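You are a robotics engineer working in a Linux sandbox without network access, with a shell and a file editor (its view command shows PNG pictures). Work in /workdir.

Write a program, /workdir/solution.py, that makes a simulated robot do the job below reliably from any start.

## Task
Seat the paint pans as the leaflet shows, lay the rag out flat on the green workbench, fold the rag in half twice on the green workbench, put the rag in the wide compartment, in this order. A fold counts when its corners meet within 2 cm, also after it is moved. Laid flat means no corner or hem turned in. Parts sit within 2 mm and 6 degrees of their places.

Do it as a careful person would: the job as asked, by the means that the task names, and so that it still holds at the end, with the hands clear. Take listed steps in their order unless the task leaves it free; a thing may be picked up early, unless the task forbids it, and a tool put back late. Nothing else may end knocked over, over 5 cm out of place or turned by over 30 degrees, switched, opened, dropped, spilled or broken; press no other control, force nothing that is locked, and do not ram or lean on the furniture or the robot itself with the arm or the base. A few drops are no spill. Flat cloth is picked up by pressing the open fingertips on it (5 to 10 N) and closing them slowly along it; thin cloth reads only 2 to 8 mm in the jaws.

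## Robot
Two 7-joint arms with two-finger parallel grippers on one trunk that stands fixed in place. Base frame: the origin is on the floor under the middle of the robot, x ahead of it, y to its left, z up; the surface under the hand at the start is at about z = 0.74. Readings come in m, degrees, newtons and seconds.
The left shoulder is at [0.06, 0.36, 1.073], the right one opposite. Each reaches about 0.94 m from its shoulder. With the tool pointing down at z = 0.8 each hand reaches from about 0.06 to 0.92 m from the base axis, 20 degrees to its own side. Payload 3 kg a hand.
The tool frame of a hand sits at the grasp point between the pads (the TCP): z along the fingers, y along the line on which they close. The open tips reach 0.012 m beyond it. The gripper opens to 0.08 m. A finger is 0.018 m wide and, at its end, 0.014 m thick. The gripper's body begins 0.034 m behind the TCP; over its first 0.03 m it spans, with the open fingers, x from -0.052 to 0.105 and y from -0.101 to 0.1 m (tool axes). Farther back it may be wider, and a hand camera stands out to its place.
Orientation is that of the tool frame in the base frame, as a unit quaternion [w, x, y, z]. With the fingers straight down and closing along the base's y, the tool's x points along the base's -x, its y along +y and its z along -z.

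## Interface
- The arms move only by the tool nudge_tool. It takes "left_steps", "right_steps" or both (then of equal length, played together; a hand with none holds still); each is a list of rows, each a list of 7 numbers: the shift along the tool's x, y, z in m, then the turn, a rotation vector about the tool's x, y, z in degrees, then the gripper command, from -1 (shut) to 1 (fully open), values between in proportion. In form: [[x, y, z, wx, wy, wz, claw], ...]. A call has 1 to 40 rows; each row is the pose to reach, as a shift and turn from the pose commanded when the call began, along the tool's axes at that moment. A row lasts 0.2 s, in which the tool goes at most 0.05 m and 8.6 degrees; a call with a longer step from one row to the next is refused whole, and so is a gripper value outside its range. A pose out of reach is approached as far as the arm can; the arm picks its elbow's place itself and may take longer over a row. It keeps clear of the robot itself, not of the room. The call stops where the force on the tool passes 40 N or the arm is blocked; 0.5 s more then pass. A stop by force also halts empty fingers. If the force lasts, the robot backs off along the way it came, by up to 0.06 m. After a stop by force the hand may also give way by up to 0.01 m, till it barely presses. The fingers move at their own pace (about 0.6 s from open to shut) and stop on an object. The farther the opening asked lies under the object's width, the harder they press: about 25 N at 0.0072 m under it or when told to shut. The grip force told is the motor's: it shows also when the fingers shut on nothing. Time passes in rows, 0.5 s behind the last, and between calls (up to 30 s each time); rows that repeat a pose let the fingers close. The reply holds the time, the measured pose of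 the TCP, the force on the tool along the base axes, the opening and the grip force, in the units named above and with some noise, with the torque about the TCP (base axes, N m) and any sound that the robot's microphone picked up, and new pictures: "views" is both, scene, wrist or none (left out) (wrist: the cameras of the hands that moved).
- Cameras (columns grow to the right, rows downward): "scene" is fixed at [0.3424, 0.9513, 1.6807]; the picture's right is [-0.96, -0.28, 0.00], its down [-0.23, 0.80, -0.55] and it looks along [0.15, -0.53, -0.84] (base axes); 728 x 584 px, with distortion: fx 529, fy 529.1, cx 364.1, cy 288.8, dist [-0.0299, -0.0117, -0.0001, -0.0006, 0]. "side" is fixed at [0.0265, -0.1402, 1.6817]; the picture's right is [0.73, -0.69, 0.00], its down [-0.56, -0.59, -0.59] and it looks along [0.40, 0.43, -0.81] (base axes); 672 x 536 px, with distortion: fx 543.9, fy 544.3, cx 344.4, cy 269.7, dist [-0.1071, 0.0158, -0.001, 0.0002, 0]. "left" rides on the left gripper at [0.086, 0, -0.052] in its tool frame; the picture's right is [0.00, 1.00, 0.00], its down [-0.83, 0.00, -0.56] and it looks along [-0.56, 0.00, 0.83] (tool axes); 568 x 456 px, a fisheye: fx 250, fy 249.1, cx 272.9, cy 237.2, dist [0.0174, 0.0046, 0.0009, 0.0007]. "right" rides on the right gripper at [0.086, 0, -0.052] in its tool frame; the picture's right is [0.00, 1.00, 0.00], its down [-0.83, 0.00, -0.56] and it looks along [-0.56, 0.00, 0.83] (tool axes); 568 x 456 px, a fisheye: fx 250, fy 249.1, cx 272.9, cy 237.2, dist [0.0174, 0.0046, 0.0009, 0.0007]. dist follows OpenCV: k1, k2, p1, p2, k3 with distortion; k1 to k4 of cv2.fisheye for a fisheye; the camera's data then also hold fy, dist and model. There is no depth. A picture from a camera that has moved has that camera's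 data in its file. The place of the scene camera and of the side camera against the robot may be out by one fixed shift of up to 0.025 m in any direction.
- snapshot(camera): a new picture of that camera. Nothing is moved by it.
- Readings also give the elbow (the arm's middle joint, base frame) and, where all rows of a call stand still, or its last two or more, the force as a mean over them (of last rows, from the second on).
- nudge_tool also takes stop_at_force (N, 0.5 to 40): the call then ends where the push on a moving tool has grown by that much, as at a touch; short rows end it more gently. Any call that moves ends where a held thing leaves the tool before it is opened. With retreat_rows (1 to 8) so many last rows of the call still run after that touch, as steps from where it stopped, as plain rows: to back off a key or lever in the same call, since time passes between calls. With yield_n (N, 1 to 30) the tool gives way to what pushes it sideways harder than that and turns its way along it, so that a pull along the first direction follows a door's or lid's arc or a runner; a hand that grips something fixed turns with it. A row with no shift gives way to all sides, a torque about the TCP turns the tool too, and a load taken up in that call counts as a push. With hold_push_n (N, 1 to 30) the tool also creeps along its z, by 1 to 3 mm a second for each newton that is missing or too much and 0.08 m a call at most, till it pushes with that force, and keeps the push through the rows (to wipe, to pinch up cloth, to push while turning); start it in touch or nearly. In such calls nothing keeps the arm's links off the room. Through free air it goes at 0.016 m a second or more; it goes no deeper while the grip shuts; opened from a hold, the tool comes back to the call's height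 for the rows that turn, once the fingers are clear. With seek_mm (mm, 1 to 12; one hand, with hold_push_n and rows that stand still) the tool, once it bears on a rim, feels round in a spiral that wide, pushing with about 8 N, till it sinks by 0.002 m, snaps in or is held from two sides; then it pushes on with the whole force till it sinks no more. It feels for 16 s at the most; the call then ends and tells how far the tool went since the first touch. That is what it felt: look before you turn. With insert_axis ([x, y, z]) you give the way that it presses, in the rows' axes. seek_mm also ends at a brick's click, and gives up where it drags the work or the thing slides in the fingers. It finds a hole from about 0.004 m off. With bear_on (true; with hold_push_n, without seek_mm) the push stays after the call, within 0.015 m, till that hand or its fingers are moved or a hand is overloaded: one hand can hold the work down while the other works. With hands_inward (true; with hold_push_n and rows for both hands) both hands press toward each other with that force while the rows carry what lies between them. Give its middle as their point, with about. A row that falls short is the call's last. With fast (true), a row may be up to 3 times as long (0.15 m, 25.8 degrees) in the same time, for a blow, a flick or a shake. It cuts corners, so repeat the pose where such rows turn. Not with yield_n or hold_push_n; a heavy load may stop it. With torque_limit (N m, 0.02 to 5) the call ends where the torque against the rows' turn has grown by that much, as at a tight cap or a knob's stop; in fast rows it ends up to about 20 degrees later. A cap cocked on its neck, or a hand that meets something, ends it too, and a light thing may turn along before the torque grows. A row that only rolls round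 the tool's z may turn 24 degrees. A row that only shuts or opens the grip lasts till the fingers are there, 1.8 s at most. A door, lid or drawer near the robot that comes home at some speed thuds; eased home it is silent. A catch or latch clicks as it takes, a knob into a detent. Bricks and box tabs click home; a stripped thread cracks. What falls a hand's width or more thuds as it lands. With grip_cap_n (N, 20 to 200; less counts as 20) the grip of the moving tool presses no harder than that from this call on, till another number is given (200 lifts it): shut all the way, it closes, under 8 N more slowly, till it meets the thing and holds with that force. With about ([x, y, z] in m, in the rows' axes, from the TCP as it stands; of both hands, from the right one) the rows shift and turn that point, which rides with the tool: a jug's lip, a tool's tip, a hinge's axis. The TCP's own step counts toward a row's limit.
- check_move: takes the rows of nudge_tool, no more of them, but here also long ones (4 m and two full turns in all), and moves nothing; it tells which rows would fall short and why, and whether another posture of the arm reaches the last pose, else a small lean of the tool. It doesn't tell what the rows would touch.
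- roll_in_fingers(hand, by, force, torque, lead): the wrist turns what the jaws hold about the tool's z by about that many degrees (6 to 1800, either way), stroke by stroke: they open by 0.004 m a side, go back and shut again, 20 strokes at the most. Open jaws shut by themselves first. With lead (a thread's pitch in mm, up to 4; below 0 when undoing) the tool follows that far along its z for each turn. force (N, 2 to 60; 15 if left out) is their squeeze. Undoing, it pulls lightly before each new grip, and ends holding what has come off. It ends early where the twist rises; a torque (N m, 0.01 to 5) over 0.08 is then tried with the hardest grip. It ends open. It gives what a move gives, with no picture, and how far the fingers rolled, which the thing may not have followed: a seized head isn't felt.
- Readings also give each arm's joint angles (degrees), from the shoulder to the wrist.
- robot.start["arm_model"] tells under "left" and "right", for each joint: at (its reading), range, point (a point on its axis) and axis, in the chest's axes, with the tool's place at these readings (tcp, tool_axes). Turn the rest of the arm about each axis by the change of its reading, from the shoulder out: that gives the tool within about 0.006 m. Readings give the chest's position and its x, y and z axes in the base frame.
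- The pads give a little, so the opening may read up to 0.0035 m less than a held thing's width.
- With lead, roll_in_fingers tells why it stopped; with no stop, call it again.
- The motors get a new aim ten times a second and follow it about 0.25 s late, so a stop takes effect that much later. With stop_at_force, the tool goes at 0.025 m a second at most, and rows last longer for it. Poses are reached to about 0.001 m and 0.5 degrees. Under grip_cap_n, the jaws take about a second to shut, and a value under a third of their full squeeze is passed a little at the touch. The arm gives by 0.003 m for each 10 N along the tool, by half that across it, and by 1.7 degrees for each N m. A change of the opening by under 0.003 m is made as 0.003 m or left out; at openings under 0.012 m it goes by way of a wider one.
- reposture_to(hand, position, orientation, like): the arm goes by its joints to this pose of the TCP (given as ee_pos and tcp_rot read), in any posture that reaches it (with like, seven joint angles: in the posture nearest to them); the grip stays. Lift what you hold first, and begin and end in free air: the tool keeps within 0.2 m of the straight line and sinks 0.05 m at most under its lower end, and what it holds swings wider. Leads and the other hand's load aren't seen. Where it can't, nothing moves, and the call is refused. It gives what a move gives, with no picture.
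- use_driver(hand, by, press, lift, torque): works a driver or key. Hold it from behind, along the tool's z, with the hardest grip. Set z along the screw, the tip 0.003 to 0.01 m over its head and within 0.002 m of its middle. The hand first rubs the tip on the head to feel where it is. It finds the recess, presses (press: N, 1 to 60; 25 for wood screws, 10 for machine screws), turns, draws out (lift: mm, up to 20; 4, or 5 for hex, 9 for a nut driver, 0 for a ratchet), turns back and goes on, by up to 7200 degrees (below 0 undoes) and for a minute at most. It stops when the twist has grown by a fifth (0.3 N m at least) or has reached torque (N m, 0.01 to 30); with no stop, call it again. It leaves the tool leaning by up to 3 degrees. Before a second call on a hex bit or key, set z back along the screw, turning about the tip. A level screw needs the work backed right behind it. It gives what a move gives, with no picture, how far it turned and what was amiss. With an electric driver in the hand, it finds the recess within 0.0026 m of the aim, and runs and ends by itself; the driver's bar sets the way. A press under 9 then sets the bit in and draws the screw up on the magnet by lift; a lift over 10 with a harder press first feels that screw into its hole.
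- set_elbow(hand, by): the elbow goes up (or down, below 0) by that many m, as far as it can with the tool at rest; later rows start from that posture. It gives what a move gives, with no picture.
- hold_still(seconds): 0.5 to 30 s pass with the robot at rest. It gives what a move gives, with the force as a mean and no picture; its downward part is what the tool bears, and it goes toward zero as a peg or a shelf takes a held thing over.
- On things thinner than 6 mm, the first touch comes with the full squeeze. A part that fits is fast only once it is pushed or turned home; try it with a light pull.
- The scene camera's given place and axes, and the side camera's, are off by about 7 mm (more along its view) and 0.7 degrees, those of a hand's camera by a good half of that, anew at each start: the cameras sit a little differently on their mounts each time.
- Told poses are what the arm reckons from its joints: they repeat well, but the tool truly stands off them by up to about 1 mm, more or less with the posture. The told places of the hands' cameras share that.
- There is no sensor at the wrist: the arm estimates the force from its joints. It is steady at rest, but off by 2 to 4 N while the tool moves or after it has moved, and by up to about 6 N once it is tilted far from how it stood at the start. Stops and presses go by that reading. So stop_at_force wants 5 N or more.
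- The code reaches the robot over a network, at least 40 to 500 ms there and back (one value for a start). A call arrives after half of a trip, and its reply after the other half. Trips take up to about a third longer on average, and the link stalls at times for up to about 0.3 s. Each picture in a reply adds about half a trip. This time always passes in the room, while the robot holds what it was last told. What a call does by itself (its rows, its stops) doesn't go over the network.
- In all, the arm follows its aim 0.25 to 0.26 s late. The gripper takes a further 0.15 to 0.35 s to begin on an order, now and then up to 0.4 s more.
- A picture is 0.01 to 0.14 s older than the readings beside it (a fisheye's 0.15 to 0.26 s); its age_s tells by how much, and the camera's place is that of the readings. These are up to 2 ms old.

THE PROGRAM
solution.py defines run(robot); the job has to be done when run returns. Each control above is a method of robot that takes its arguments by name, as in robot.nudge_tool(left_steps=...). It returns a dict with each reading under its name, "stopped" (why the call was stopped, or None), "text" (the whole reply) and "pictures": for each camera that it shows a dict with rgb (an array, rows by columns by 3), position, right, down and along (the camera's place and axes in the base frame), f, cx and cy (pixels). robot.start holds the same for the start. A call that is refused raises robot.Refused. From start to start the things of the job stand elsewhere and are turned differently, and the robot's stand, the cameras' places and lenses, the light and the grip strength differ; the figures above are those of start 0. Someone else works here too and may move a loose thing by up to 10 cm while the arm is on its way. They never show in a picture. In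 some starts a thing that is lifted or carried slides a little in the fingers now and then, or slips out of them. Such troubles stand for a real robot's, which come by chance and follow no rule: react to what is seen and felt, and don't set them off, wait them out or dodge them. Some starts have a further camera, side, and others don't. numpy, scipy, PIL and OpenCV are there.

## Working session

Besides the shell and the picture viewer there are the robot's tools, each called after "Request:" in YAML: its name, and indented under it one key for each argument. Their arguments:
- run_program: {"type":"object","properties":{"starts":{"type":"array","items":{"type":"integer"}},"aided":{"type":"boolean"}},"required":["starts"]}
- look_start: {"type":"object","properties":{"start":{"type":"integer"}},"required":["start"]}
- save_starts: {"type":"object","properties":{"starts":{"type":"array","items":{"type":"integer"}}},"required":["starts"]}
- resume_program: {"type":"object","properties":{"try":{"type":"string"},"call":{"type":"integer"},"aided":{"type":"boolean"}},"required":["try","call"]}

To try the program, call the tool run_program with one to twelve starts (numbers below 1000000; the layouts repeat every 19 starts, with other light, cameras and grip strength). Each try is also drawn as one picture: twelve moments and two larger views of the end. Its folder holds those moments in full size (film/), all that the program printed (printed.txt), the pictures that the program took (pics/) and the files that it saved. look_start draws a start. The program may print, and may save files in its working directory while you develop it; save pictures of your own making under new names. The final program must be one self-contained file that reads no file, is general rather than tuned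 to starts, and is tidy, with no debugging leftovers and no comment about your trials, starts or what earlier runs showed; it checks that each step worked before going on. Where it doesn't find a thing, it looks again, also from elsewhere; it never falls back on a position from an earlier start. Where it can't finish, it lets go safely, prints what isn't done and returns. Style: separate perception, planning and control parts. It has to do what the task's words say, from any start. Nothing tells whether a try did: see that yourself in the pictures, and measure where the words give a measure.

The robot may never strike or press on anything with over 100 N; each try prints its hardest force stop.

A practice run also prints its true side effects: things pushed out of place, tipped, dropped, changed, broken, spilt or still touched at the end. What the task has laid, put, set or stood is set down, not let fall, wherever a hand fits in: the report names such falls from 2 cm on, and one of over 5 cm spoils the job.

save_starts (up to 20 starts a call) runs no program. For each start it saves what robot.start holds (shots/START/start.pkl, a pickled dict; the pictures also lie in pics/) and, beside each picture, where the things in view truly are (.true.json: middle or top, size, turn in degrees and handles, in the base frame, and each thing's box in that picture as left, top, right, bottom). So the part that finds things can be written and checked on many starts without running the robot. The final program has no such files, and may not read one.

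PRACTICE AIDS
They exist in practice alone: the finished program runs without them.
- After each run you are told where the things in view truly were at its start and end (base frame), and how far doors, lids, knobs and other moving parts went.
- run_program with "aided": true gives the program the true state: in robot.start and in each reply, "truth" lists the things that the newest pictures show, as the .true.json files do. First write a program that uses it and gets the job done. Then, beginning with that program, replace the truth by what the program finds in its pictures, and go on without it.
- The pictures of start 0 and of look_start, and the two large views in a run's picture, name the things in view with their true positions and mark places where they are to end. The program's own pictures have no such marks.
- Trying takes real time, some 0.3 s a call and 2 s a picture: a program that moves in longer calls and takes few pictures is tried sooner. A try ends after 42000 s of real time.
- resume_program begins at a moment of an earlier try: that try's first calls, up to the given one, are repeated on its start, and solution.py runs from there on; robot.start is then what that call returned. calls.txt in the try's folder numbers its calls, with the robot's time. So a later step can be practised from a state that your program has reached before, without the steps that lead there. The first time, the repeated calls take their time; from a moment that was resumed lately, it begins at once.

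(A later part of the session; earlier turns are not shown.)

```bash
cd /workdir; cat > montage.py <<'E'
import sys, cv2, numpy as np
def montage(paths,out,cols=3,scale=1.0,labels=None):
    ims=[cv2.imread(p) if isinstance(p,str) else p for p in paths]
    ims=[i if i is not None else np.zeros((10,10,3),np.uint8) for i in ims]
    ims=[cv2.resize(i,None,fx=scale,fy=scale,interpolation=cv2.INTER_AREA if scale<1 else cv2.INTER_CUBIC) for i in ims]
    H=max(i.shape[0] for i in ims);W=max(i.shape[1] for i in ims)
    rows=(len(ims)+cols-1)//cols
    M=np.zeros((rows*H,cols*W,3),np.uint8)
    for k,i in enumerate(ims):
        r,c=divmod(k,cols); M[r*H:r*H+i.shape[0],c*W:c*W+i.shape[1]]=i
        if labels: cv2.putText(M,str(labels[k]),(c*W+5,r*H+20),0,0.7,(0,0,255),2)
    cv2.imwrite(out,M)
E
mkdir -p v; python3 -c "
from montage import *
for a in range(0,19,6):
    r=list(range(a,min(a+6,19)))
    montage([f'shots/{i}/pics/000_scene.png' for i in r],f'v/scene{a}.png',3,0.9,r)
"
python3 -c "
import json,pickle,numpy as np
for i in range(19):
    s=pickle.load(open(f'shots/{i}/start.pkl','rb'))
    th={}
    for c in s['pictures']:
        for t in json.load(open(f'shots/{i}/pics/000_{c}.true.json'))['things']: th[t['name']]=t
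    print('==',i,list(s['pictures']),s['left_ee_pos'],s['right_ee_pos'],s['left_tcp_rot'],s['right_tcp_rot'],s['pictures']['scene']['position'],s['chest position'])
    for n,t in th.items():
        t={k:v for k,v in t.items() if k not in('box','name')}
        if 'pan' in n: print('  ',n[:-10],t['centre'],t['size'],t['yaw'],t['tilt'])
        else: print('  ',n,t)
"
```

```text
== 0 ['scene', 'right', 'left', 'side'] [0.0681, 0.7797, 1.0523] [0.5413, 0.0916, 0.9965] [0.0, -0.001, 1.0, 0.0] [0.0, 0.0, 1.0, 0.0] [0.3424 0.9513 1.6807] [-0.0, -0.0001, 1.0729]
   yellow [0.408, 0.63, 0.756] [0.028, 0.046, 0.014] 1.0 0
   orange [0.345, 0.548, 0.756] [0.028, 0.046, 0.014] 3.0 0
   red [0.401, 0.475, 0.756] [0.028, 0.046, 0.014] 6.0 0
   pink [0.329, 0.401, 0.756] [0.028, 0.046, 0.014] 2.0 0
   purple [0.328, 0.757, 0.756] [0.028, 0.046, 0.014] 31.0 0
   blue [0.397, 0.383, 0.756] [0.028, 0.046, 0.014] 150.0 0
   teal [0.408, 0.548, 0.756] [0.028, 0.046, 0.014] -3.0 0
   green [0.321, 0.486, 0.756] [0.028, 0.046, 0.014] 91.0 0
   brown [0.306, 0.652, 0.751] [0.028, 0.046, 0.014] -179.0 21
   black [0.417, 0.722, 0.756] [0.028, 0.046, 0.014] -11.0 0
   rag {'centre': [0.475, 0.019, 0.766], 'corners': [[0.458, -0.1, 0.767], [0.481, -0.091, 0.748], [0.529, 0.08, 0.78], [0.443, 0.127, 0.742]], 'top_z': 0.803, 'own_corners': [[0.517, 0.039, 0.741], [0.443, 0.127, 0.742], [0.529, 0.08, 0.78], [0.473, -0.075, 0.741]], 'lies_open': 0.19}
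   green workbench {'top': [0.707, 0.518, 0.74], 'size': [1.425, 0.845], 'yaw': 90.0}
   wide compartment {'top': [0.577, 0.642, 0.755], 'size': [0.224, 0.226], 'yaw': 90.0}
== 1 ['scene', 'right', 'left', 'side'] [0.3664, 0.5629, 1.0463] [0.4057, 0.0642, 1.0608] [-0.001, 0.0, 1.0, 0.0] [0.0, 0.0, 1.0, 0.001] [0.1654 1.0687 1.3592] [-0.0001, -0.0, 1.073]
   yellow [0.408, 0.63, 0.756] [0.028, 0.046, 0.014] 1.0 0
   orange [0.33, 0.54, 0.756] [0.028, 0.046, 0.014] 36.0 0
   red [0.408, 0.466, 0.756] [0.028, 0.046, 0.014] 0.0 0
   pink [0.315, 0.387, 0.755] [0.028, 0.046, 0.014] 90.0 22
   purple [0.321, 0.699, 0.756] [0.028, 0.046, 0.014] -43.0 0
   blue [0.408, 0.384, 0.756] [0.028, 0.046, 0.014] 3.0 0
   teal [0.408, 0.548, 0.756] [0.028, 0.046, 0.014] -3.0 0
   green [0.345, 0.466, 0.756] [0.028, 0.046, 0.014] -1.0 0
   brown [0.345, 0.63, 0.756] [0.028, 0.046, 0.014] 0.0 0
   black [0.377, 0.76, 0.756] [0.028, 0.046, 0.014] 108.0 0
   rag {'centre': [0.515, 0.011, 0.767], 'corners': [[0.438, -0.073, 0.751], [0.512, -0.104, 0.741], [0.566, 0.063, 0.797], [0.497, 0.104, 0.741]], 'top_z': 0.803, 'own_corners': [[0.563, 0.024, 0.741], [0.497, 0.104, 0.741], [0.566, 0.063, 0.797], [0.497, -0.11, 0.741]], 'lies_open': 0.21}
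   green workbench {'top': [0.707, 0.518, 0.74], 'size': [1.425, 0.845], 'yaw': 90.0}
   wide compartment {'top': [0.577, 0.641, 0.755], 'size': [0.224, 0.226], 'yaw': 90.0}
   paint board {'centre': [0.515, 0.548, 0.75], 'size': [0.5, 0.39, 0.021], 'yaw': -90.0, 'tilt': 0, 'foot_top_z': [0.74, 0.761]}
   sketch box {'centre': [0.577, 0.548, 0.761], 'size': [0.43, 0.245, 0.024], 'yaw': -90.0, 'tilt': 0, 'foot_top_z': [0.749, 0.773]}
== 2 ['scene', 'right', 'left', 'side'] [0.3244, 0.4127, 1.0858] [0.5924, 0.0157, 1.0409] [0.0, -0.003, 1.0, 0.0] [-0.001, 0.002, 1.0, 0.0] [0.3052 1.0904 1.3852] [0.0001, -0.0002, 1.0731]
   yellow [0.408, 0.63, 0.756] [0.028, 0.046, 0.014] 1.0 0
   orange [0.317, 0.537, 0.755] [0.028, 0.046, 0.014] -81.0 22
   red [0.415, 0.492, 0.756] [0.028, 0.046, 0.014] 101.0 0
   pink [0.312, 0.392, 0.754] [0.028, 0.046, 0.014] -71.0 17
   purple [0.308, 0.742, 0.753] [0.028, 0.046, 0.014] -102.0 15
   blue [0.408, 0.384, 0.756] [0.028, 0.046, 0.014] 3.0 0
   teal [0.408, 0.548, 0.756] [0.028, 0.046, 0.014] -3.0 0
   green [0.323, 0.456, 0.756] [0.028, 0.046, 0.014] 42.0 0
   brown [0.321, 0.612, 0.756] [0.028, 0.046, 0.014] -33.0 0
   black [0.408, 0.712, 0.756] [0.028, 0.046, 0.014] -2.0 0
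   rag {'centre': [0.469, 0.021, 0.766], 'corners': [[0.401, -0.047, 0.745], [0.514, -0.068, 0.748], [0.533, 0.027, 0.767], [0.431, 0.107, 0.754]], 'top_z': 0.799, 'own_corners': [[0.504, 0.051, 0.754], [0.444, 0.113, 0.758], [0.506, 0.076, 0.799], [0.457, -0.073, 0.741]], 'lies_open': 0.2}
   green workbench {'top': [0.707, 0.518, 0.74], 'size': [1.425, 0.845], 'yaw': 90.0}
   wide compartment {'top': [0.577, 0.641, 0.755], 'size': [0.224, 0.226], 'yaw': 90.0}
   paint board {'centre': [0.515, 0.548, 0.75], 'size': [0.5, 0.39, 0.021], 'yaw': -90.0, 'tilt': 0, 'foot_top_z': [0.74, 0.761]}
   sketch box {'centre': [0.577, 0.548, 0.761], 'size': [0.43, 0.245, 0.024], 'yaw': -90.0, 'tilt': 0, 'foot_top_z': [0.749, 0.773]}
== 3 ['scene', 'right', 'left', 'side'] [0.3367, 0.4067, 1.0456] [0.6358, 0.001, 0.9905] [0.001, 0.0, 1.0, 0.001] [0.0, 0.001, 1.0, 0.0] [0.1498 1.0508 1.3578] [0.0, 0.0001, 1.073]
   yellow [0.358, 0.63, 0.756] [0.028, 0.046, 0.014] 1.0 0
   orange [0.261, 0.528, 0.754] [0.028, 0.046, 0.014] 137.0 17
   red [0.358, 0.466, 0.756] [0.028, 0.046, 0.014] 0.0 0
   pink [0.258, 0.408, 0.751] [0.028, 0.046, 0.014] -179.0 24
   purple [0.279, 0.675, 0.756] [0.028, 0.046, 0.014] 11.0 0
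   blue [0.319, 0.38, 0.756] [0.028, 0.046, 0.014] -174.0 0
   teal [0.346, 0.535, 0.756] [0.028, 0.046, 0.014] 19.0 0
   green [0.295, 0.466, 0.756] [0.028, 0.046, 0.014] -1.0 0
   brown [0.284, 0.591, 0.756] [0.028, 0.046, 0.014] 123.0 0
   black [0.37, 0.746, 0.756] [0.028, 0.046, 0.014] -3.0 0
   rag {'centre': [0.409, 0.065, 0.765], 'corners': [[0.364, -0.05, 0.745], [0.418, -0.047, 0.741], [0.455, 0.149, 0.752], [0.407, 0.179, 0.741]], 'top_z': 0.808, 'own_corners': [[0.459, 0.087, 0.744], [0.407, 0.179, 0.741], [0.473, 0.113, 0.772], [0.418, -0.047, 0.741]], 'lies_open': 0.2}
   green workbench {'top': [0.657, 0.518, 0.74], 'size': [1.425, 0.845], 'yaw': 90.0}
   wide compartment {'top': [0.527, 0.641, 0.755], 'size': [0.224, 0.226], 'yaw': 90.0}
   paint board {'centre': [0.465, 0.548, 0.75], 'size': [0.5, 0.39, 0.021], 'yaw': -90.0, 'tilt': 0, 'foot_top_z': [0.74, 0.761]}
   sketch box {'centre': [0.527, 0.548, 0.761], 'size': [0.43, 0.245, 0.024], 'yaw': -90.0, 'tilt': 0, 'foot_top_z': [0.749, 0.773]}
   blue t-shirt {'centre': [0.715, -0.329, 0.735], 'corners': [[0.615, -0.301, 0.706], [0.652, -0.431, 0.707], [0.8, -0.367, 0.71], [0.783, -0.22, 0.704]], 'top_z': 0.828, 'own_corners': [[0.72, -0.248, 0.702], [0.738, -0.324, 0.701], [0.617, -0.345, 0.701], [0.788, -0.268, 0.703]], 'lies_open': 0.17, 'neck': [0.662, -0.421, 0.702]}
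== 4 ['scene', 'right', 'left', 'side'] [0.3837, 0.4167, 1.0108] [0.632, 0.0137, 0.9899] [0.0, 0.002, 1.0, 0.0] [0.0, 0.0, 1.0, 0.0] [0.2994 0.9667 1.5055] [0.0002, 0.0, 1.0729]
   yellow [0.408, 0.63, 0.756] [0.028, 0.046, 0.014] 1.0 0
   orange [0.306, 0.555, 0.752] [0.028, 0.046, 0.014] -150.0 15
   red [0.408, 0.466, 0.756] [0.028, 0.046, 0.014] 0.0 0
   pink [0.345, 0.384, 0.756] [0.028, 0.046, 0.014] 2.0 0
   purple [0.343, 0.74, 0.756] [0.028, 0.046, 0.014] 60.0 0
   blue [0.408, 0.384, 0.756] [0.028, 0.046, 0.014] 3.0 0
   teal [0.408, 0.548, 0.756] [0.028, 0.046, 0.014] -3.0 0
   green [0.323, 0.48, 0.756] [0.028, 0.046, 0.014] 124.0 0
   brown [0.324, 0.663, 0.756] [0.028, 0.046, 0.014] -89.0 0
   black [0.408, 0.712, 0.756] [0.028, 0.046, 0.014] -2.0 0
   rag {'centre': [0.551, 0.077, 0.766], 'corners': [[0.491, -0.015, 0.758], [0.56, -0.044, 0.742], [0.606, 0.149, 0.753], [0.542, 0.174, 0.745]], 'top_z': 0.805, 'own_corners': [[0.604, 0.087, 0.749], [0.542, 0.174, 0.745], [0.617, 0.123, 0.774], [0.56, -0.044, 0.742]], 'lies_open': 0.19}
   green workbench {'top': [0.707, 0.518, 0.74], 'size': [1.425, 0.845], 'yaw': 90.0}
   wide compartment {'top': [0.577, 0.641, 0.755], 'size': [0.224, 0.226], 'yaw': 90.0}
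   paint board {'centre': [0.515, 0.548, 0.75], 'size': [0.5, 0.39, 0.021], 'yaw': -90.0, 'tilt': 0, 'foot_top_z': [0.74, 0.761]}
   sketch box {'centre': [0.577, 0.548, 0.761], 'size': [0.43, 0.245, 0.024], 'yaw': -90.0, 'tilt': 0, 'foot_top_z': [0.749, 0.773]}
   blue t-shirt {'centre': [0.765, -0.329, 0.735], 'corners': [[0.665, -0.301, 0.706], [0.702, -0.431, 0.707], [0.85, -0.367, 0.71], [0.833, -0.22, 0.704]], 'top_z': 0.828, 'own_corners': [[0.77, -0.248, 0.702], [0.788, -0.324, 0.701], [0.667, -0.345, 0.701], [0.838, -0.268, 0.703]], 'lies_open': 0.17, 'neck': [0.712, -0.421, 0.702]}
== 5 ['scene', 'right', 'left', 'side'] [0.4122, 0.4672, 1.0697] [0.5657, 0.0296, 1.0274] [0.0, -0.001, 1.0, 0.001] [0.0, 0.0, 1.0, 0.0] [0.2778 1.1883 1.3948] [0.0, 0.0002, 1.0731]
   yellow [0.408, 0.73, 0.756] [0.028, 0.046, 0.014] 1.0 0
   orange [0.361, 0.651, 0.756] [0.028, 0.046, 0.014] -3.0 0
   red [0.408, 0.566, 0.756] [0.028, 0.046, 0.014] 0.0 0
   pink [0.307, 0.489, 0.753] [0.028, 0.046, 0.014] 128.0 15
   purple [0.335, 0.851, 0.756] [0.028, 0.046, 0.014] -179.0 0
   blue [0.408, 0.484, 0.756] [0.028, 0.046, 0.014] 3.0 0
   teal [0.408, 0.648, 0.756] [0.028, 0.046, 0.014] -3.0 0
   green [0.345, 0.566, 0.756] [0.028, 0.046, 0.014] -1.0 0
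   brown [0.311, 0.763, 0.753] [0.028, 0.046, 0.014] -22.0 20
   black [0.409, 0.859, 0.756] [0.028, 0.046, 0.014] -35.0 0
   rag {'centre': [0.544, 0.139, 0.765], 'corners': [[0.457, 0.082, 0.745], [0.53, 0.005, 0.741], [0.592, 0.226, 0.748], [0.554, 0.255, 0.754]], 'top_z': 0.806, 'own_corners': [[0.593, 0.138, 0.741], [0.554, 0.255, 0.754], [0.568, 0.145, 0.792], [0.53, 0.005, 0.741]], 'lies_open': 0.23}
   green workbench {'top': [0.707, 0.618, 0.74], 'size': [1.425, 0.845], 'yaw': 90.0}
   wide compartment {'top': [0.577, 0.742, 0.755], 'size': [0.224, 0.226], 'yaw': 90.0}
   paint board {'centre': [0.515, 0.648, 0.75], 'size': [0.5, 0.39, 0.021], 'yaw': -90.0, 'tilt': 0, 'foot_top_z': [0.74, 0.761]}
   sketch box {'centre': [0.577, 0.648, 0.761], 'size': [0.43, 0.245, 0.024], 'yaw': -90.0, 'tilt': 0, 'foot_top_z': [0.749, 0.773]}
   blue t-shirt {'centre': [0.765, -0.229, 0.735], 'corners': [[0.665, -0.201, 0.706], [0.702, -0.331, 0.707], [0.85, -0.267, 0.71], [0.833, -0.12, 0.704]], 'top_z': 0.828, 'own_corners': [[0.77, -0.148, 0.702], [0.788, -0.224, 0.701], [0.667, -0.245, 0.701], [0.838, -0.168, 0.703]], 'lies_open': 0.17, 'neck': [0.712, -0.321, 0.702]}
== 6 ['scene', 'right', 'left', 'side'] [0.372, 0.4902, 1.0863] [0.5909, 0.0049, 1.0079] [0.0, 0.0, 1.0, 0.0] [0.0, 0.0, 1.0, 0.0] [0.0076 0.9793 1.3602] [0.0002, 0.0001, 1.0731]
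   yellow [0.408, 0.652, 0.756] [0.028, 0.046, 0.014] -118.0 0
   orange [0.345, 0.572, 0.756] [0.028, 0.046, 0.014] -91.0 0
   red [0.408, 0.466, 0.756] [0.028, 0.046, 0.014] 0.0 0
   pink [0.345, 0.384, 0.756] [0.028, 0.046, 0.014] 2.0 0
   purple [0.333, 0.75, 0.756] [0.028, 0.046, 0.014] 93.0 0
   blue [0.408, 0.384, 0.756] [0.028, 0.046, 0.014] 3.0 0
   teal [0.408, 0.548, 0.756] [0.028, 0.046, 0.014] -3.0 0
   green [0.307, 0.502, 0.753] [0.028, 0.046, 0.014] -48.0 15
   brown [0.342, 0.646, 0.756] [0.028, 0.046, 0.014] 174.0 0
   black [0.408, 0.712, 0.756] [0.028, 0.046, 0.014] -2.0 0
   rag {'centre': [0.539, 0.048, 0.765], 'corners': [[0.491, -0.06, 0.749], [0.565, -0.075, 0.742], [0.583, 0.139, 0.747], [0.523, 0.141, 0.741]], 'top_z': 0.8, 'own_corners': [[0.583, 0.067, 0.741], [0.523, 0.141, 0.741], [0.597, 0.085, 0.788], [0.565, -0.075, 0.742]], 'lies_open': 0.2}
   green workbench {'top': [0.707, 0.518, 0.74], 'size': [1.425, 0.845], 'yaw': 90.0}
   wide compartment {'top': [0.577, 0.641, 0.755], 'size': [0.224, 0.226], 'yaw': 90.0}
   paint board {'centre': [0.515, 0.548, 0.75], 'size': [0.5, 0.39, 0.021], 'yaw': -90.0, 'tilt': 0, 'foot_top_z': [0.74, 0.761]}
   sketch box {'centre': [0.577, 0.548, 0.761], 'size': [0.43, 0.245, 0.024], 'yaw': -90.0, 'tilt': 0, 'foot_top_z': [0.749, 0.773]}
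== 7 ['scene', 'right', 'left', 'side'] [0.3745, 0.5374, 1.0698] [0.4051, 0.0653, 1.0686] [0.0, 0.0, 1.0, 0.0] [0.0, 0.0, 1.0, 0.0] [-0.0071  0.9209  1.4003] [-0.0002, 0.0, 1.0731]
   yellow [0.404, 0.643, 0.756] [0.028, 0.046, 0.014] 103.0 0
   orange [0.351, 0.557, 0.756] [0.028, 0.046, 0.014] -175.0 0
   red [0.408, 0.466, 0.756] [0.028, 0.046, 0.014] 0.0 0
   pink [0.345, 0.384, 0.756] [0.028, 0.046, 0.014] 2.0 0
   purple [0.323, 0.745, 0.756] [0.028, 0.046, 0.014] 81.0 0
   blue [0.408, 0.384, 0.756] [0.028, 0.046, 0.014] 3.0 0
   teal [0.408, 0.548, 0.756] [0.028, 0.046, 0.014] -3.0 0
   green [0.345, 0.466, 0.756] [0.028, 0.046, 0.014] -1.0 0
   brown [0.314, 0.685, 0.754] [0.028, 0.046, 0.014] -35.0 21
   black [0.336, 0.614, 0.756] [0.028, 0.046, 0.014] -92.0 0
   rag {'centre': [0.537, 0.063, 0.766], 'corners': [[0.483, -0.036, 0.746], [0.545, -0.049, 0.741], [0.585, 0.131, 0.791], [0.499, 0.128, 0.757]], 'top_z': 0.806, 'own_corners': [[0.587, 0.079, 0.743], [0.516, 0.135, 0.741], [0.585, 0.131, 0.791], [0.545, -0.049, 0.741]], 'lies_open': 0.2}
   green workbench {'top': [0.707, 0.518, 0.74], 'size': [1.425, 0.845], 'yaw': 90.0}
   wide compartment {'top': [0.577, 0.641, 0.755], 'size': [0.224, 0.226], 'yaw': 90.0}
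   paint board {'centre': [0.515, 0.548, 0.75], 'size': [0.5, 0.39, 0.021], 'yaw': -90.0, 'tilt': 0, 'foot_top_z': [0.74, 0.761]}
   sketch box {'centre': [0.577, 0.548, 0.761], 'size': [0.43, 0.245, 0.024], 'yaw': -90.0, 'tilt': 0, 'foot_top_z': [0.749, 0.773]}
== 8 ['scene', 'right', 'left', 'side'] [0.0687, 0.7798, 1.021] [0.4842, 0.0179, 0.9902] [0.0, 0.0, 1.0, 0.0] [0.0, 0.0, 1.0, 0.0] [0.272  0.9582 1.6456] [0.0, 0.0001, 1.073]
   yellow [0.36, 0.608, 0.756] [0.028, 0.046, 0.014] 86.0 0
   orange [0.295, 0.498, 0.756] [0.028, 0.046, 0.014] 3.0 0
   red [0.358, 0.416, 0.756] [0.028, 0.046, 0.014] 0.0 0
   pink [0.295, 0.334, 0.756] [0.028, 0.046, 0.014] 2.0 0
   purple [0.261, 0.642, 0.754] [0.028, 0.046, 0.014] 108.0 17
   blue [0.358, 0.334, 0.756] [0.028, 0.046, 0.014] 3.0 0
   teal [0.362, 0.481, 0.756] [0.028, 0.046, 0.014] 106.0 0
   green [0.273, 0.419, 0.756] [0.028, 0.046, 0.014] 75.0 0
   brown [0.272, 0.567, 0.756] [0.028, 0.046, 0.014] -100.0 0
   black [0.294, 0.709, 0.756] [0.028, 0.046, 0.014] -126.0 0
   rag {'centre': [0.52, -0.003, 0.766], 'corners': [[0.47, -0.109, 0.751], [0.539, -0.109, 0.741], [0.565, 0.076, 0.747], [0.508, 0.092, 0.75]], 'top_z': 0.809, 'own_corners': [[0.584, 0.018, 0.749], [0.508, 0.092, 0.75], [0.579, 0.038, 0.804], [0.539, -0.109, 0.741]], 'lies_open': 0.2}
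   green workbench {'top': [0.657, 0.468, 0.74], 'size': [1.425, 0.845], 'yaw': 90.0}
   wide compartment {'top': [0.527, 0.591, 0.755], 'size': [0.224, 0.226], 'yaw': 90.0}
== 9 ['scene', 'right', 'left', 'side'] [0.0688, 0.7796, 1.0278] [0.4052, 0.0648, 1.0591] [0.001, 0.001, 1.0, 0.0] [-0.001, 0.0, 1.0, 0.0] [0.0117 1.1423 1.8674] [-0.0001, 0.0001, 1.0728]
   yellow [0.358, 0.68, 0.756] [0.028, 0.046, 0.014] 1.0 0
   orange [0.351, 0.761, 0.756] [0.028, 0.046, 0.014] -89.0 0
   red [0.358, 0.516, 0.756] [0.028, 0.046, 0.014] 0.0 0
   pink [0.295, 0.434, 0.756] [0.028, 0.046, 0.014] 2.0 0
   purple [0.261, 0.806, 0.753] [0.028, 0.046, 0.014] -17.0 22
   blue [0.358, 0.434, 0.756] [0.028, 0.046, 0.014] 3.0 0
   teal [0.343, 0.617, 0.756] [0.028, 0.046, 0.014] -92.0 0
   green [0.294, 0.5, 0.756] [0.028, 0.046, 0.014] 37.0 0
   brown [0.295, 0.68, 0.756] [0.028, 0.046, 0.014] 0.0 0
   black [0.358, 0.817, 0.756] [0.028, 0.046, 0.014] -84.0 0
   rag {'centre': [0.504, 0.161, 0.765], 'corners': [[0.42, 0.103, 0.756], [0.497, 0.041, 0.741], [0.553, 0.233, 0.746], [0.488, 0.246, 0.756]], 'top_z': 0.814, 'own_corners': [[0.563, 0.161, 0.755], [0.488, 0.246, 0.756], [0.531, 0.177, 0.814], [0.497, 0.041, 0.741]], 'lies_open': 0.22}
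   green workbench {'top': [0.657, 0.568, 0.74], 'size': [1.425, 0.845], 'yaw': 90.0}
   wide compartment {'top': [0.527, 0.691, 0.755], 'size': [0.224, 0.226], 'yaw': 90.0}
== 10 ['scene', 'right', 'left', 'side'] [0.36, 0.4377, 1.0517] [0.481, 0.0659, 1.006] [0.001, 0.001, 1.0, 0.0] [0.001, 0.0, 1.0, 0.001] [0.0395 0.8362 1.5017] [-0.0001, -0.0001, 1.073]
   yellow [0.408, 0.63, 0.756] [0.028, 0.046, 0.014] 1.0 0
   orange [0.308, 0.547, 0.753] [0.028, 0.046, 0.014] -102.0 15
   red [0.408, 0.495, 0.756] [0.028, 0.046, 0.014] 73.0 0
   pink [0.345, 0.384, 0.756] [0.028, 0.046, 0.014] 2.0 0
   purple [0.322, 0.702, 0.756] [0.028, 0.046, 0.014] 107.0 0
   blue [0.408, 0.384, 0.756] [0.028, 0.046, 0.014] 3.0 0
   teal [0.414, 0.562, 0.756] [0.028, 0.046, 0.014] 133.0 0
   green [0.329, 0.48, 0.756] [0.028, 0.046, 0.014] 100.0 0
   brown [0.326, 0.618, 0.756] [0.028, 0.046, 0.014] 142.0 0
   black [0.379, 0.737, 0.756] [0.028, 0.046, 0.014] 177.0 0
   rag {'centre': [0.507, 0.028, 0.766], 'corners': [[0.427, -0.036, 0.744], [0.477, -0.115, 0.741], [0.57, 0.082, 0.806], [0.5, 0.139, 0.743]], 'top_z': 0.815, 'own_corners': [[0.549, 0.032, 0.741], [0.5, 0.139, 0.743], [0.57, 0.082, 0.806], [0.477, -0.115, 0.741]], 'lies_open': 0.23}
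   green workbench {'top': [0.707, 0.518, 0.74], 'size': [1.425, 0.845], 'yaw': 90.0}
   wide compartment {'top': [0.577, 0.641, 0.755], 'size': [0.224, 0.226], 'yaw': 90.0}
   paint board {'centre': [0.515, 0.548, 0.75], 'size': [0.5, 0.39, 0.021], 'yaw': -90.0, 'tilt': 0, 'foot_top_z': [0.74, 0.761]}
   sketch box {'centre': [0.577, 0.548, 0.761], 'size': [0.43, 0.245, 0.024], 'yaw': -90.0, 'tilt': 0, 'foot_top_z': [0.749, 0.773]}
== 11 ['scene', 'right', 'left', 'side'] [0.3652, 0.5106, 1.023] [0.4832, 0.0494, 1.0006] [0.0, -0.001, 1.0, 0.0] [0.0, -0.001, 1.0, 0.0] [-0.0558  0.8868  1.4435] [-0.0001, 0.0001, 1.073]
   yellow [0.416, 0.613, 0.756] [0.028, 0.046, 0.014] -150.0 0
   orange [0.329, 0.762, 0.756] [0.028, 0.046, 0.014] 90.0 0
   red [0.408, 0.466, 0.756] [0.028, 0.046, 0.014] 0.0 0
   pink [0.345, 0.384, 0.756] [0.028, 0.046, 0.014] 2.0 0
   purple [0.345, 0.712, 0.756] [0.028, 0.046, 0.014] -3.0 0
   blue [0.408, 0.384, 0.756] [0.028, 0.046, 0.014] 3.0 0
   teal [0.4, 0.536, 0.756] [0.028, 0.046, 0.014] 23.0 0
   green [0.345, 0.466, 0.756] [0.028, 0.046, 0.014] -1.0 0
   brown [0.311, 0.554, 0.754] [0.028, 0.046, 0.014] 61.0 17
   black [0.356, 0.628, 0.756] [0.028, 0.046, 0.014] -94.0 0
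   rag {'centre': [0.589, 0.05, 0.765], 'corners': [[0.522, -0.016, 0.741], [0.593, -0.097, 0.741], [0.654, 0.069, 0.77], [0.547, 0.141, 0.748]], 'top_z': 0.805, 'own_corners': [[0.624, 0.074, 0.741], [0.547, 0.141, 0.748], [0.611, 0.039, 0.792], [0.593, -0.097, 0.741]], 'lies_open': 0.24}
   green workbench {'top': [0.707, 0.518, 0.74], 'size': [1.425, 0.845], 'yaw': 90.0}
   wide compartment {'top': [0.577, 0.642, 0.755], 'size': [0.224, 0.226], 'yaw': 90.0}
   paint board {'centre': [0.515, 0.548, 0.75], 'size': [0.5, 0.39, 0.021], 'yaw': -90.0, 'tilt': 0, 'foot_top_z': [0.74, 0.761]}
   sketch box {'centre': [0.577, 0.548, 0.761], 'size': [0.43, 0.245, 0.024], 'yaw': -90.0, 'tilt': 0, 'foot_top_z': [0.749, 0.773]}
== 12 ['scene', 'right', 'left', 'side'] [0.069, 0.7799, 0.9995] [0.5883, 0.0156, 1.0409] [0.0, 0.0, 1.0, 0.0] [0.0, 0.0, 1.0, 0.0] [ 0.099  -0.0221  1.6427] [0.0001, -0.0, 1.0729]
   yellow [0.351, 0.723, 0.756] [0.028, 0.046, 0.014] -44.0 0
   orange [0.295, 0.648, 0.756] [0.028, 0.046, 0.014] 3.0 0
   red [0.358, 0.566, 0.756] [0.028, 0.046, 0.014] 0.0 0
   pink [0.295, 0.484, 0.756] [0.028, 0.046, 0.014] 2.0 0
   purple [0.254, 0.855, 0.747] [0.028, 0.046, 0.014] 180.0 0
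   blue [0.373, 0.497, 0.756] [0.028, 0.046, 0.014] 12.0 0
   teal [0.356, 0.619, 0.756] [0.028, 0.046, 0.014] -99.0 0
   green [0.295, 0.566, 0.756] [0.028, 0.046, 0.014] -1.0 0
   brown [0.261, 0.717, 0.753] [0.028, 0.046, 0.014] 37.0 18
   black [0.328, 0.861, 0.756] [0.028, 0.046, 0.014] 180.0 0
   rag {'centre': [0.463, 0.134, 0.766], 'corners': [[0.444, 0.236, 0.741], [0.467, 0.013, 0.749], [0.525, 0.031, 0.748], [0.492, 0.224, 0.759]], 'top_z': 0.816, 'own_corners': [[0.511, 0.163, 0.745], [0.444, 0.236, 0.741], [0.508, 0.188, 0.777], [0.481, 0.026, 0.741]], 'lies_open': 0.19}
   green workbench {'top': [0.657, 0.618, 0.74], 'size': [1.425, 0.845], 'yaw': 90.0}
   wide compartment {'top': [0.527, 0.741, 0.755], 'size': [0.224, 0.226], 'yaw': 90.0}
   blue t-shirt {'centre': [0.715, -0.229, 0.735], 'corners': [[0.615, -0.201, 0.706], [0.652, -0.331, 0.707], [0.8, -0.267, 0.71], [0.783, -0.12, 0.704]], 'top_z': 0.828, 'own_corners': [[0.72, -0.148, 0.702], [0.738, -0.224, 0.701], [0.617, -0.245, 0.701], [0.788, -0.168, 0.703]], 'lies_open': 0.17, 'neck': [0.662, -0.321, 0.702]}
== 13 ['scene', 'right', 'left', 'side'] [0.0695, 0.7802, 1.0681] [0.5367, 0.0418, 0.9904] [0.0, 0.001, 1.0, 0.001] [0.0, 0.0, 1.0, 0.0] [0.1102 1.0137 1.5559] [-0.0, 0.0, 1.0729]
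   yellow [0.358, 0.68, 0.756] [0.028, 0.046, 0.014] 1.0 0
   orange [0.295, 0.598, 0.756] [0.028, 0.046, 0.014] 3.0 0
   red [0.358, 0.516, 0.756] [0.028, 0.046, 0.014] 0.0 0
   pink [0.295, 0.434, 0.756] [0.028, 0.046, 0.014] 2.0 0
   purple [0.294, 0.816, 0.756] [0.028, 0.046, 0.014] 74.0 0
   blue [0.358, 0.434, 0.756] [0.028, 0.046, 0.014] 3.0 0
   teal [0.365, 0.582, 0.756] [0.028, 0.046, 0.014] 50.0 0
   green [0.281, 0.516, 0.756] [0.028, 0.046, 0.014] 75.0 0
   brown [0.249, 0.642, 0.747] [0.028, 0.046, 0.014] -179.0 0
   black [0.358, 0.762, 0.756] [0.028, 0.046, 0.014] -2.0 0
   rag {'centre': [0.483, 0.084, 0.768], 'corners': [[0.429, -0.013, 0.757], [0.48, -0.039, 0.741], [0.527, 0.156, 0.792], [0.457, 0.174, 0.741]], 'top_z': 0.813, 'own_corners': [[0.53, 0.105, 0.743], [0.457, 0.174, 0.741], [0.527, 0.156, 0.792], [0.473, -0.025, 0.741]], 'lies_open': 0.2}
   green workbench {'top': [0.657, 0.568, 0.74], 'size': [1.425, 0.845], 'yaw': 90.0}
   wide compartment {'top': [0.527, 0.692, 0.755], 'size': [0.224, 0.226], 'yaw': 90.0}
   blue t-shirt {'centre': [0.715, -0.279, 0.735], 'corners': [[0.615, -0.251, 0.706], [0.652, -0.381, 0.707], [0.8, -0.317, 0.71], [0.783, -0.17, 0.704]], 'top_z': 0.828, 'own_corners': [[0.72, -0.198, 0.702], [0.738, -0.274, 0.701], [0.617, -0.295, 0.701], [0.788, -0.218, 0.703]], 'lies_open': 0.17, 'neck': [0.662, -0.371, 0.702]}
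== 14 ['scene', 'right', 'left', 'side'] [0.3121, 0.4382, 1.0908] [0.4851, 0.0144, 1.0639] [0.002, 0.0, 1.0, 0.0] [0.0, 0.0, 1.0, 0.0] [-0.204   1.1961  1.7377] [0.0001, -0.0002, 1.073]
   yellow [0.351, 0.71, 0.756] [0.028, 0.046, 0.014] 91.0 0
   orange [0.293, 0.787, 0.756] [0.028, 0.046, 0.014] -102.0 0
   red [0.358, 0.577, 0.756] [0.028, 0.046, 0.014] 90.0 0
   pink [0.295, 0.484, 0.756] [0.028, 0.046, 0.014] 2.0 0
   purple [0.259, 0.86, 0.753] [0.028, 0.046, 0.014] 108.0 16
   blue [0.358, 0.484, 0.756] [0.028, 0.046, 0.014] 3.0 0
   teal [0.358, 0.648, 0.756] [0.028, 0.046, 0.014] -3.0 0
   green [0.258, 0.567, 0.753] [0.028, 0.046, 0.014] 57.0 15
   brown [0.295, 0.73, 0.756] [0.028, 0.046, 0.014] 0.0 0
   black [0.368, 0.83, 0.756] [0.028, 0.046, 0.014] 96.0 0
   rag {'centre': [0.469, 0.101, 0.763], 'corners': [[0.384, 0.054, 0.757], [0.483, -0.026, 0.741], [0.524, 0.135, 0.768], [0.423, 0.209, 0.752]], 'top_z': 0.799, 'own_corners': [[0.512, 0.124, 0.741], [0.423, 0.209, 0.752], [0.482, 0.105, 0.788], [0.483, -0.026, 0.741]], 'lies_open': 0.25}
   green workbench {'top': [0.657, 0.618, 0.74], 'size': [1.425, 0.845], 'yaw': 90.0}
   wide compartment {'top': [0.527, 0.742, 0.755], 'size': [0.224, 0.226], 'yaw': 90.0}
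   paint board {'centre': [0.465, 0.648, 0.75], 'size': [0.5, 0.39, 0.021], 'yaw': -90.0, 'tilt': 0, 'foot_top_z': [0.74, 0.761]}
   sketch box {'centre': [0.527, 0.648, 0.761], 'size': [0.43, 0.245, 0.024], 'yaw': -90.0, 'tilt': 0, 'foot_top_z': [0.749, 0.773]}
== 15 ['scene', 'right', 'left', 'side'] [0.3803, 0.5622, 1.0085] [0.4784, 0.0795, 0.9869] [-0.001, -0.002, 1.0, 0.0] [0.0, 0.0, 1.0, 0.0] [-0.0563  1.0088  1.8409] [-0.0, 0.0002, 1.0729]
   yellow [0.405, 0.65, 0.756] [0.028, 0.046, 0.014] 143.0 0
   orange [0.345, 0.548, 0.756] [0.028, 0.046, 0.014] 3.0 0
   red [0.408, 0.466, 0.756] [0.028, 0.046, 0.014] 0.0 0
   pink [0.345, 0.384, 0.756] [0.028, 0.046, 0.014] 2.0 0
   purple [0.312, 0.725, 0.754] [0.028, 0.046, 0.014] -93.0 19
   blue [0.408, 0.384, 0.756] [0.028, 0.046, 0.014] 3.0 0
   teal [0.408, 0.58, 0.756] [0.028, 0.046, 0.014] -31.0 0
   green [0.306, 0.457, 0.752] [0.028, 0.046, 0.014] -164.0 26
   brown [0.345, 0.63, 0.756] [0.028, 0.046, 0.014] 0.0 0
   black [0.403, 0.737, 0.756] [0.028, 0.046, 0.014] -3.0 0
   rag {'centre': [0.481, 0.051, 0.769], 'corners': [[0.409, -0.028, 0.751], [0.469, -0.073, 0.741], [0.552, 0.076, 0.775], [0.455, 0.143, 0.757]], 'top_z': 0.82, 'own_corners': [[0.526, 0.065, 0.741], [0.455, 0.143, 0.757], [0.552, 0.076, 0.775], [0.469, -0.073, 0.741]], 'lies_open': 0.19}
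   green workbench {'top': [0.707, 0.518, 0.74], 'size': [1.425, 0.845], 'yaw': 90.0}
   wide compartment {'top': [0.577, 0.642, 0.755], 'size': [0.224, 0.226], 'yaw': 90.0}
   paint board {'centre': [0.515, 0.548, 0.75], 'size': [0.5, 0.39, 0.021], 'yaw': -90.0, 'tilt': 0, 'foot_top_z': [0.74, 0.761]}
   sketch box {'centre': [0.577, 0.548, 0.761], 'size': [0.43, 0.245, 0.024], 'yaw': -90.0, 'tilt': 0, 'foot_top_z': [0.749, 0.773]}
== 16 ['scene', 'right', 'left', 'side'] [0.3555, 0.42, 1.0934] [0.5739, 0.0117, 1.024] [0.0, 0.0, 1.0, 0.0] [0.0, -0.001, 1.0, -0.001] [0.1924 1.0987 1.4752] [0.0001, 0.0, 1.0729]
   yellow [0.408, 0.73, 0.756] [0.028, 0.046, 0.014] 1.0 0
   orange [0.309, 0.629, 0.753] [0.028, 0.046, 0.014] 67.0 16
   red [0.408, 0.566, 0.756] [0.028, 0.046, 0.014] 0.0 0
   pink [0.345, 0.484, 0.756] [0.028, 0.046, 0.014] 2.0 0
   purple [0.343, 0.825, 0.756] [0.028, 0.046, 0.014] 126.0 0
   blue [0.411, 0.507, 0.756] [0.028, 0.046, 0.014] 82.0 0
   teal [0.408, 0.648, 0.756] [0.028, 0.046, 0.014] -3.0 0
   green [0.345, 0.566, 0.756] [0.028, 0.046, 0.014] -1.0 0
   brown [0.361, 0.691, 0.756] [0.028, 0.046, 0.014] 176.0 0
   black [0.408, 0.812, 0.756] [0.028, 0.046, 0.014] -2.0 0
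   rag {'centre': [0.52, 0.154, 0.767], 'corners': [[0.49, 0.047, 0.758], [0.569, 0.047, 0.742], [0.568, 0.232, 0.749], [0.513, 0.259, 0.742]], 'top_z': 0.81, 'own_corners': [[0.57, 0.168, 0.751], [0.513, 0.259, 0.742], [0.578, 0.207, 0.774], [0.569, 0.047, 0.742]], 'lies_open': 0.2}
   green workbench {'top': [0.707, 0.618, 0.74], 'size': [1.425, 0.845], 'yaw': 90.0}
   wide compartment {'top': [0.577, 0.741, 0.755], 'size': [0.224, 0.226], 'yaw': 90.0}
   blue t-shirt {'centre': [0.765, -0.229, 0.735], 'corners': [[0.665, -0.201, 0.706], [0.702, -0.331, 0.707], [0.85, -0.267, 0.71], [0.833, -0.12, 0.704]], 'top_z': 0.828, 'own_corners': [[0.77, -0.148, 0.702], [0.788, -0.224, 0.701], [0.667, -0.245, 0.701], [0.838, -0.168, 0.703]], 'lies_open': 0.17, 'neck': [0.712, -0.321, 0.702]}
   paint board {'centre': [0.515, 0.648, 0.75], 'size': [0.5, 0.39, 0.021], 'yaw': -90.0, 'tilt': 0, 'foot_top_z': [0.74, 0.761]}
== 17 ['scene', 'right', 'left', 'side'] [0.3778, 0.4345, 1.0109] [0.5296, 0.0175, 1.0265] [0.0, 0.0, 1.0, 0.0] [0.0, 0.0, 1.0, 0.0] [0.4211 1.1104 1.4463] [0.0, -0.0, 1.0731]
   yellow [0.458, 0.68, 0.756] [0.028, 0.046, 0.014] 1.0 0
   orange [0.395, 0.598, 0.756] [0.028, 0.046, 0.014] 3.0 0
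   red [0.458, 0.516, 0.756] [0.028, 0.046, 0.014] 0.0 0
   pink [0.365, 0.439, 0.755] [0.028, 0.046, 0.014] 68.0 19
   purple [0.405, 0.795, 0.756] [0.028, 0.046, 0.014] 77.0 0
   blue [0.458, 0.434, 0.756] [0.028, 0.046, 0.014] 3.0 0
   teal [0.458, 0.598, 0.756] [0.028, 0.046, 0.014] -3.0 0
   green [0.36, 0.519, 0.752] [0.028, 0.046, 0.014] 180.0 27
   brown [0.361, 0.705, 0.753] [0.028, 0.046, 0.014] -27.0 19
   black [0.458, 0.762, 0.756] [0.028, 0.046, 0.014] -2.0 0
   rag {'centre': [0.51, 0.124, 0.768], 'corners': [[0.439, 0.031, 0.757], [0.533, 0.0, 0.741], [0.581, 0.139, 0.794], [0.497, 0.199, 0.758]], 'top_z': 0.807, 'own_corners': [[0.561, 0.139, 0.743], [0.503, 0.202, 0.76], [0.581, 0.139, 0.794], [0.533, 0.0, 0.741]], 'lies_open': 0.21}
   green workbench {'top': [0.757, 0.568, 0.74], 'size': [1.425, 0.845], 'yaw': 90.0}
   wide compartment {'top': [0.627, 0.691, 0.755], 'size': [0.224, 0.226], 'yaw': 90.0}
   paint board {'centre': [0.565, 0.598, 0.75], 'size': [0.5, 0.39, 0.021], 'yaw': -90.0, 'tilt': 0, 'foot_top_z': [0.74, 0.761]}
   sketch box {'centre': [0.627, 0.598, 0.761], 'size': [0.43, 0.245, 0.024], 'yaw': -90.0, 'tilt': 0, 'foot_top_z': [0.749, 0.773]}
== 18 ['scene', 'right', 'left', 'side'] [0.0688, 0.7798, 1.0361] [0.485, 0.011, 1.0358] [0.0, 0.001, 1.0, -0.002] [0.0, -0.001, 1.0, 0.0] [0.0023 1.1104 1.3606] [0.0001, 0.0001, 1.073]
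   yellow [0.358, 0.68, 0.756] [0.028, 0.046, 0.014] 1.0 0
   orange [0.295, 0.598, 0.756] [0.028, 0.046, 0.014] 3.0 0
   red [0.358, 0.516, 0.756] [0.028, 0.046, 0.014] 0.0 0
   pink [0.295, 0.434, 0.756] [0.028, 0.046, 0.014] 2.0 0
   purple [0.261, 0.807, 0.753] [0.028, 0.046, 0.014] -10.0 25
   blue [0.358, 0.434, 0.756] [0.028, 0.046, 0.014] 3.0 0
   teal [0.358, 0.598, 0.756] [0.028, 0.046, 0.014] -3.0 0
   green [0.291, 0.53, 0.756] [0.028, 0.046, 0.014] 87.0 0
   brown [0.303, 0.707, 0.756] [0.028, 0.046, 0.014] -21.0 0
   black [0.331, 0.807, 0.756] [0.028, 0.046, 0.014] 47.0 0
   rag {'centre': [0.442, 0.09, 0.762], 'corners': [[0.338, 0.067, 0.746], [0.429, -0.042, 0.741], [0.509, 0.087, 0.764], [0.445, 0.208, 0.753]], 'top_z': 0.803, 'own_corners': [[0.488, 0.096, 0.741], [0.459, 0.203, 0.749], [0.449, 0.103, 0.786], [0.429, -0.042, 0.741]], 'lies_open': 0.26}
   green workbench {'top': [0.657, 0.568, 0.74], 'size': [1.425, 0.845], 'yaw': 90.0}
   wide compartment {'top': [0.527, 0.692, 0.755], 'size': [0.224, 0.226], 'yaw': 90.0}
```

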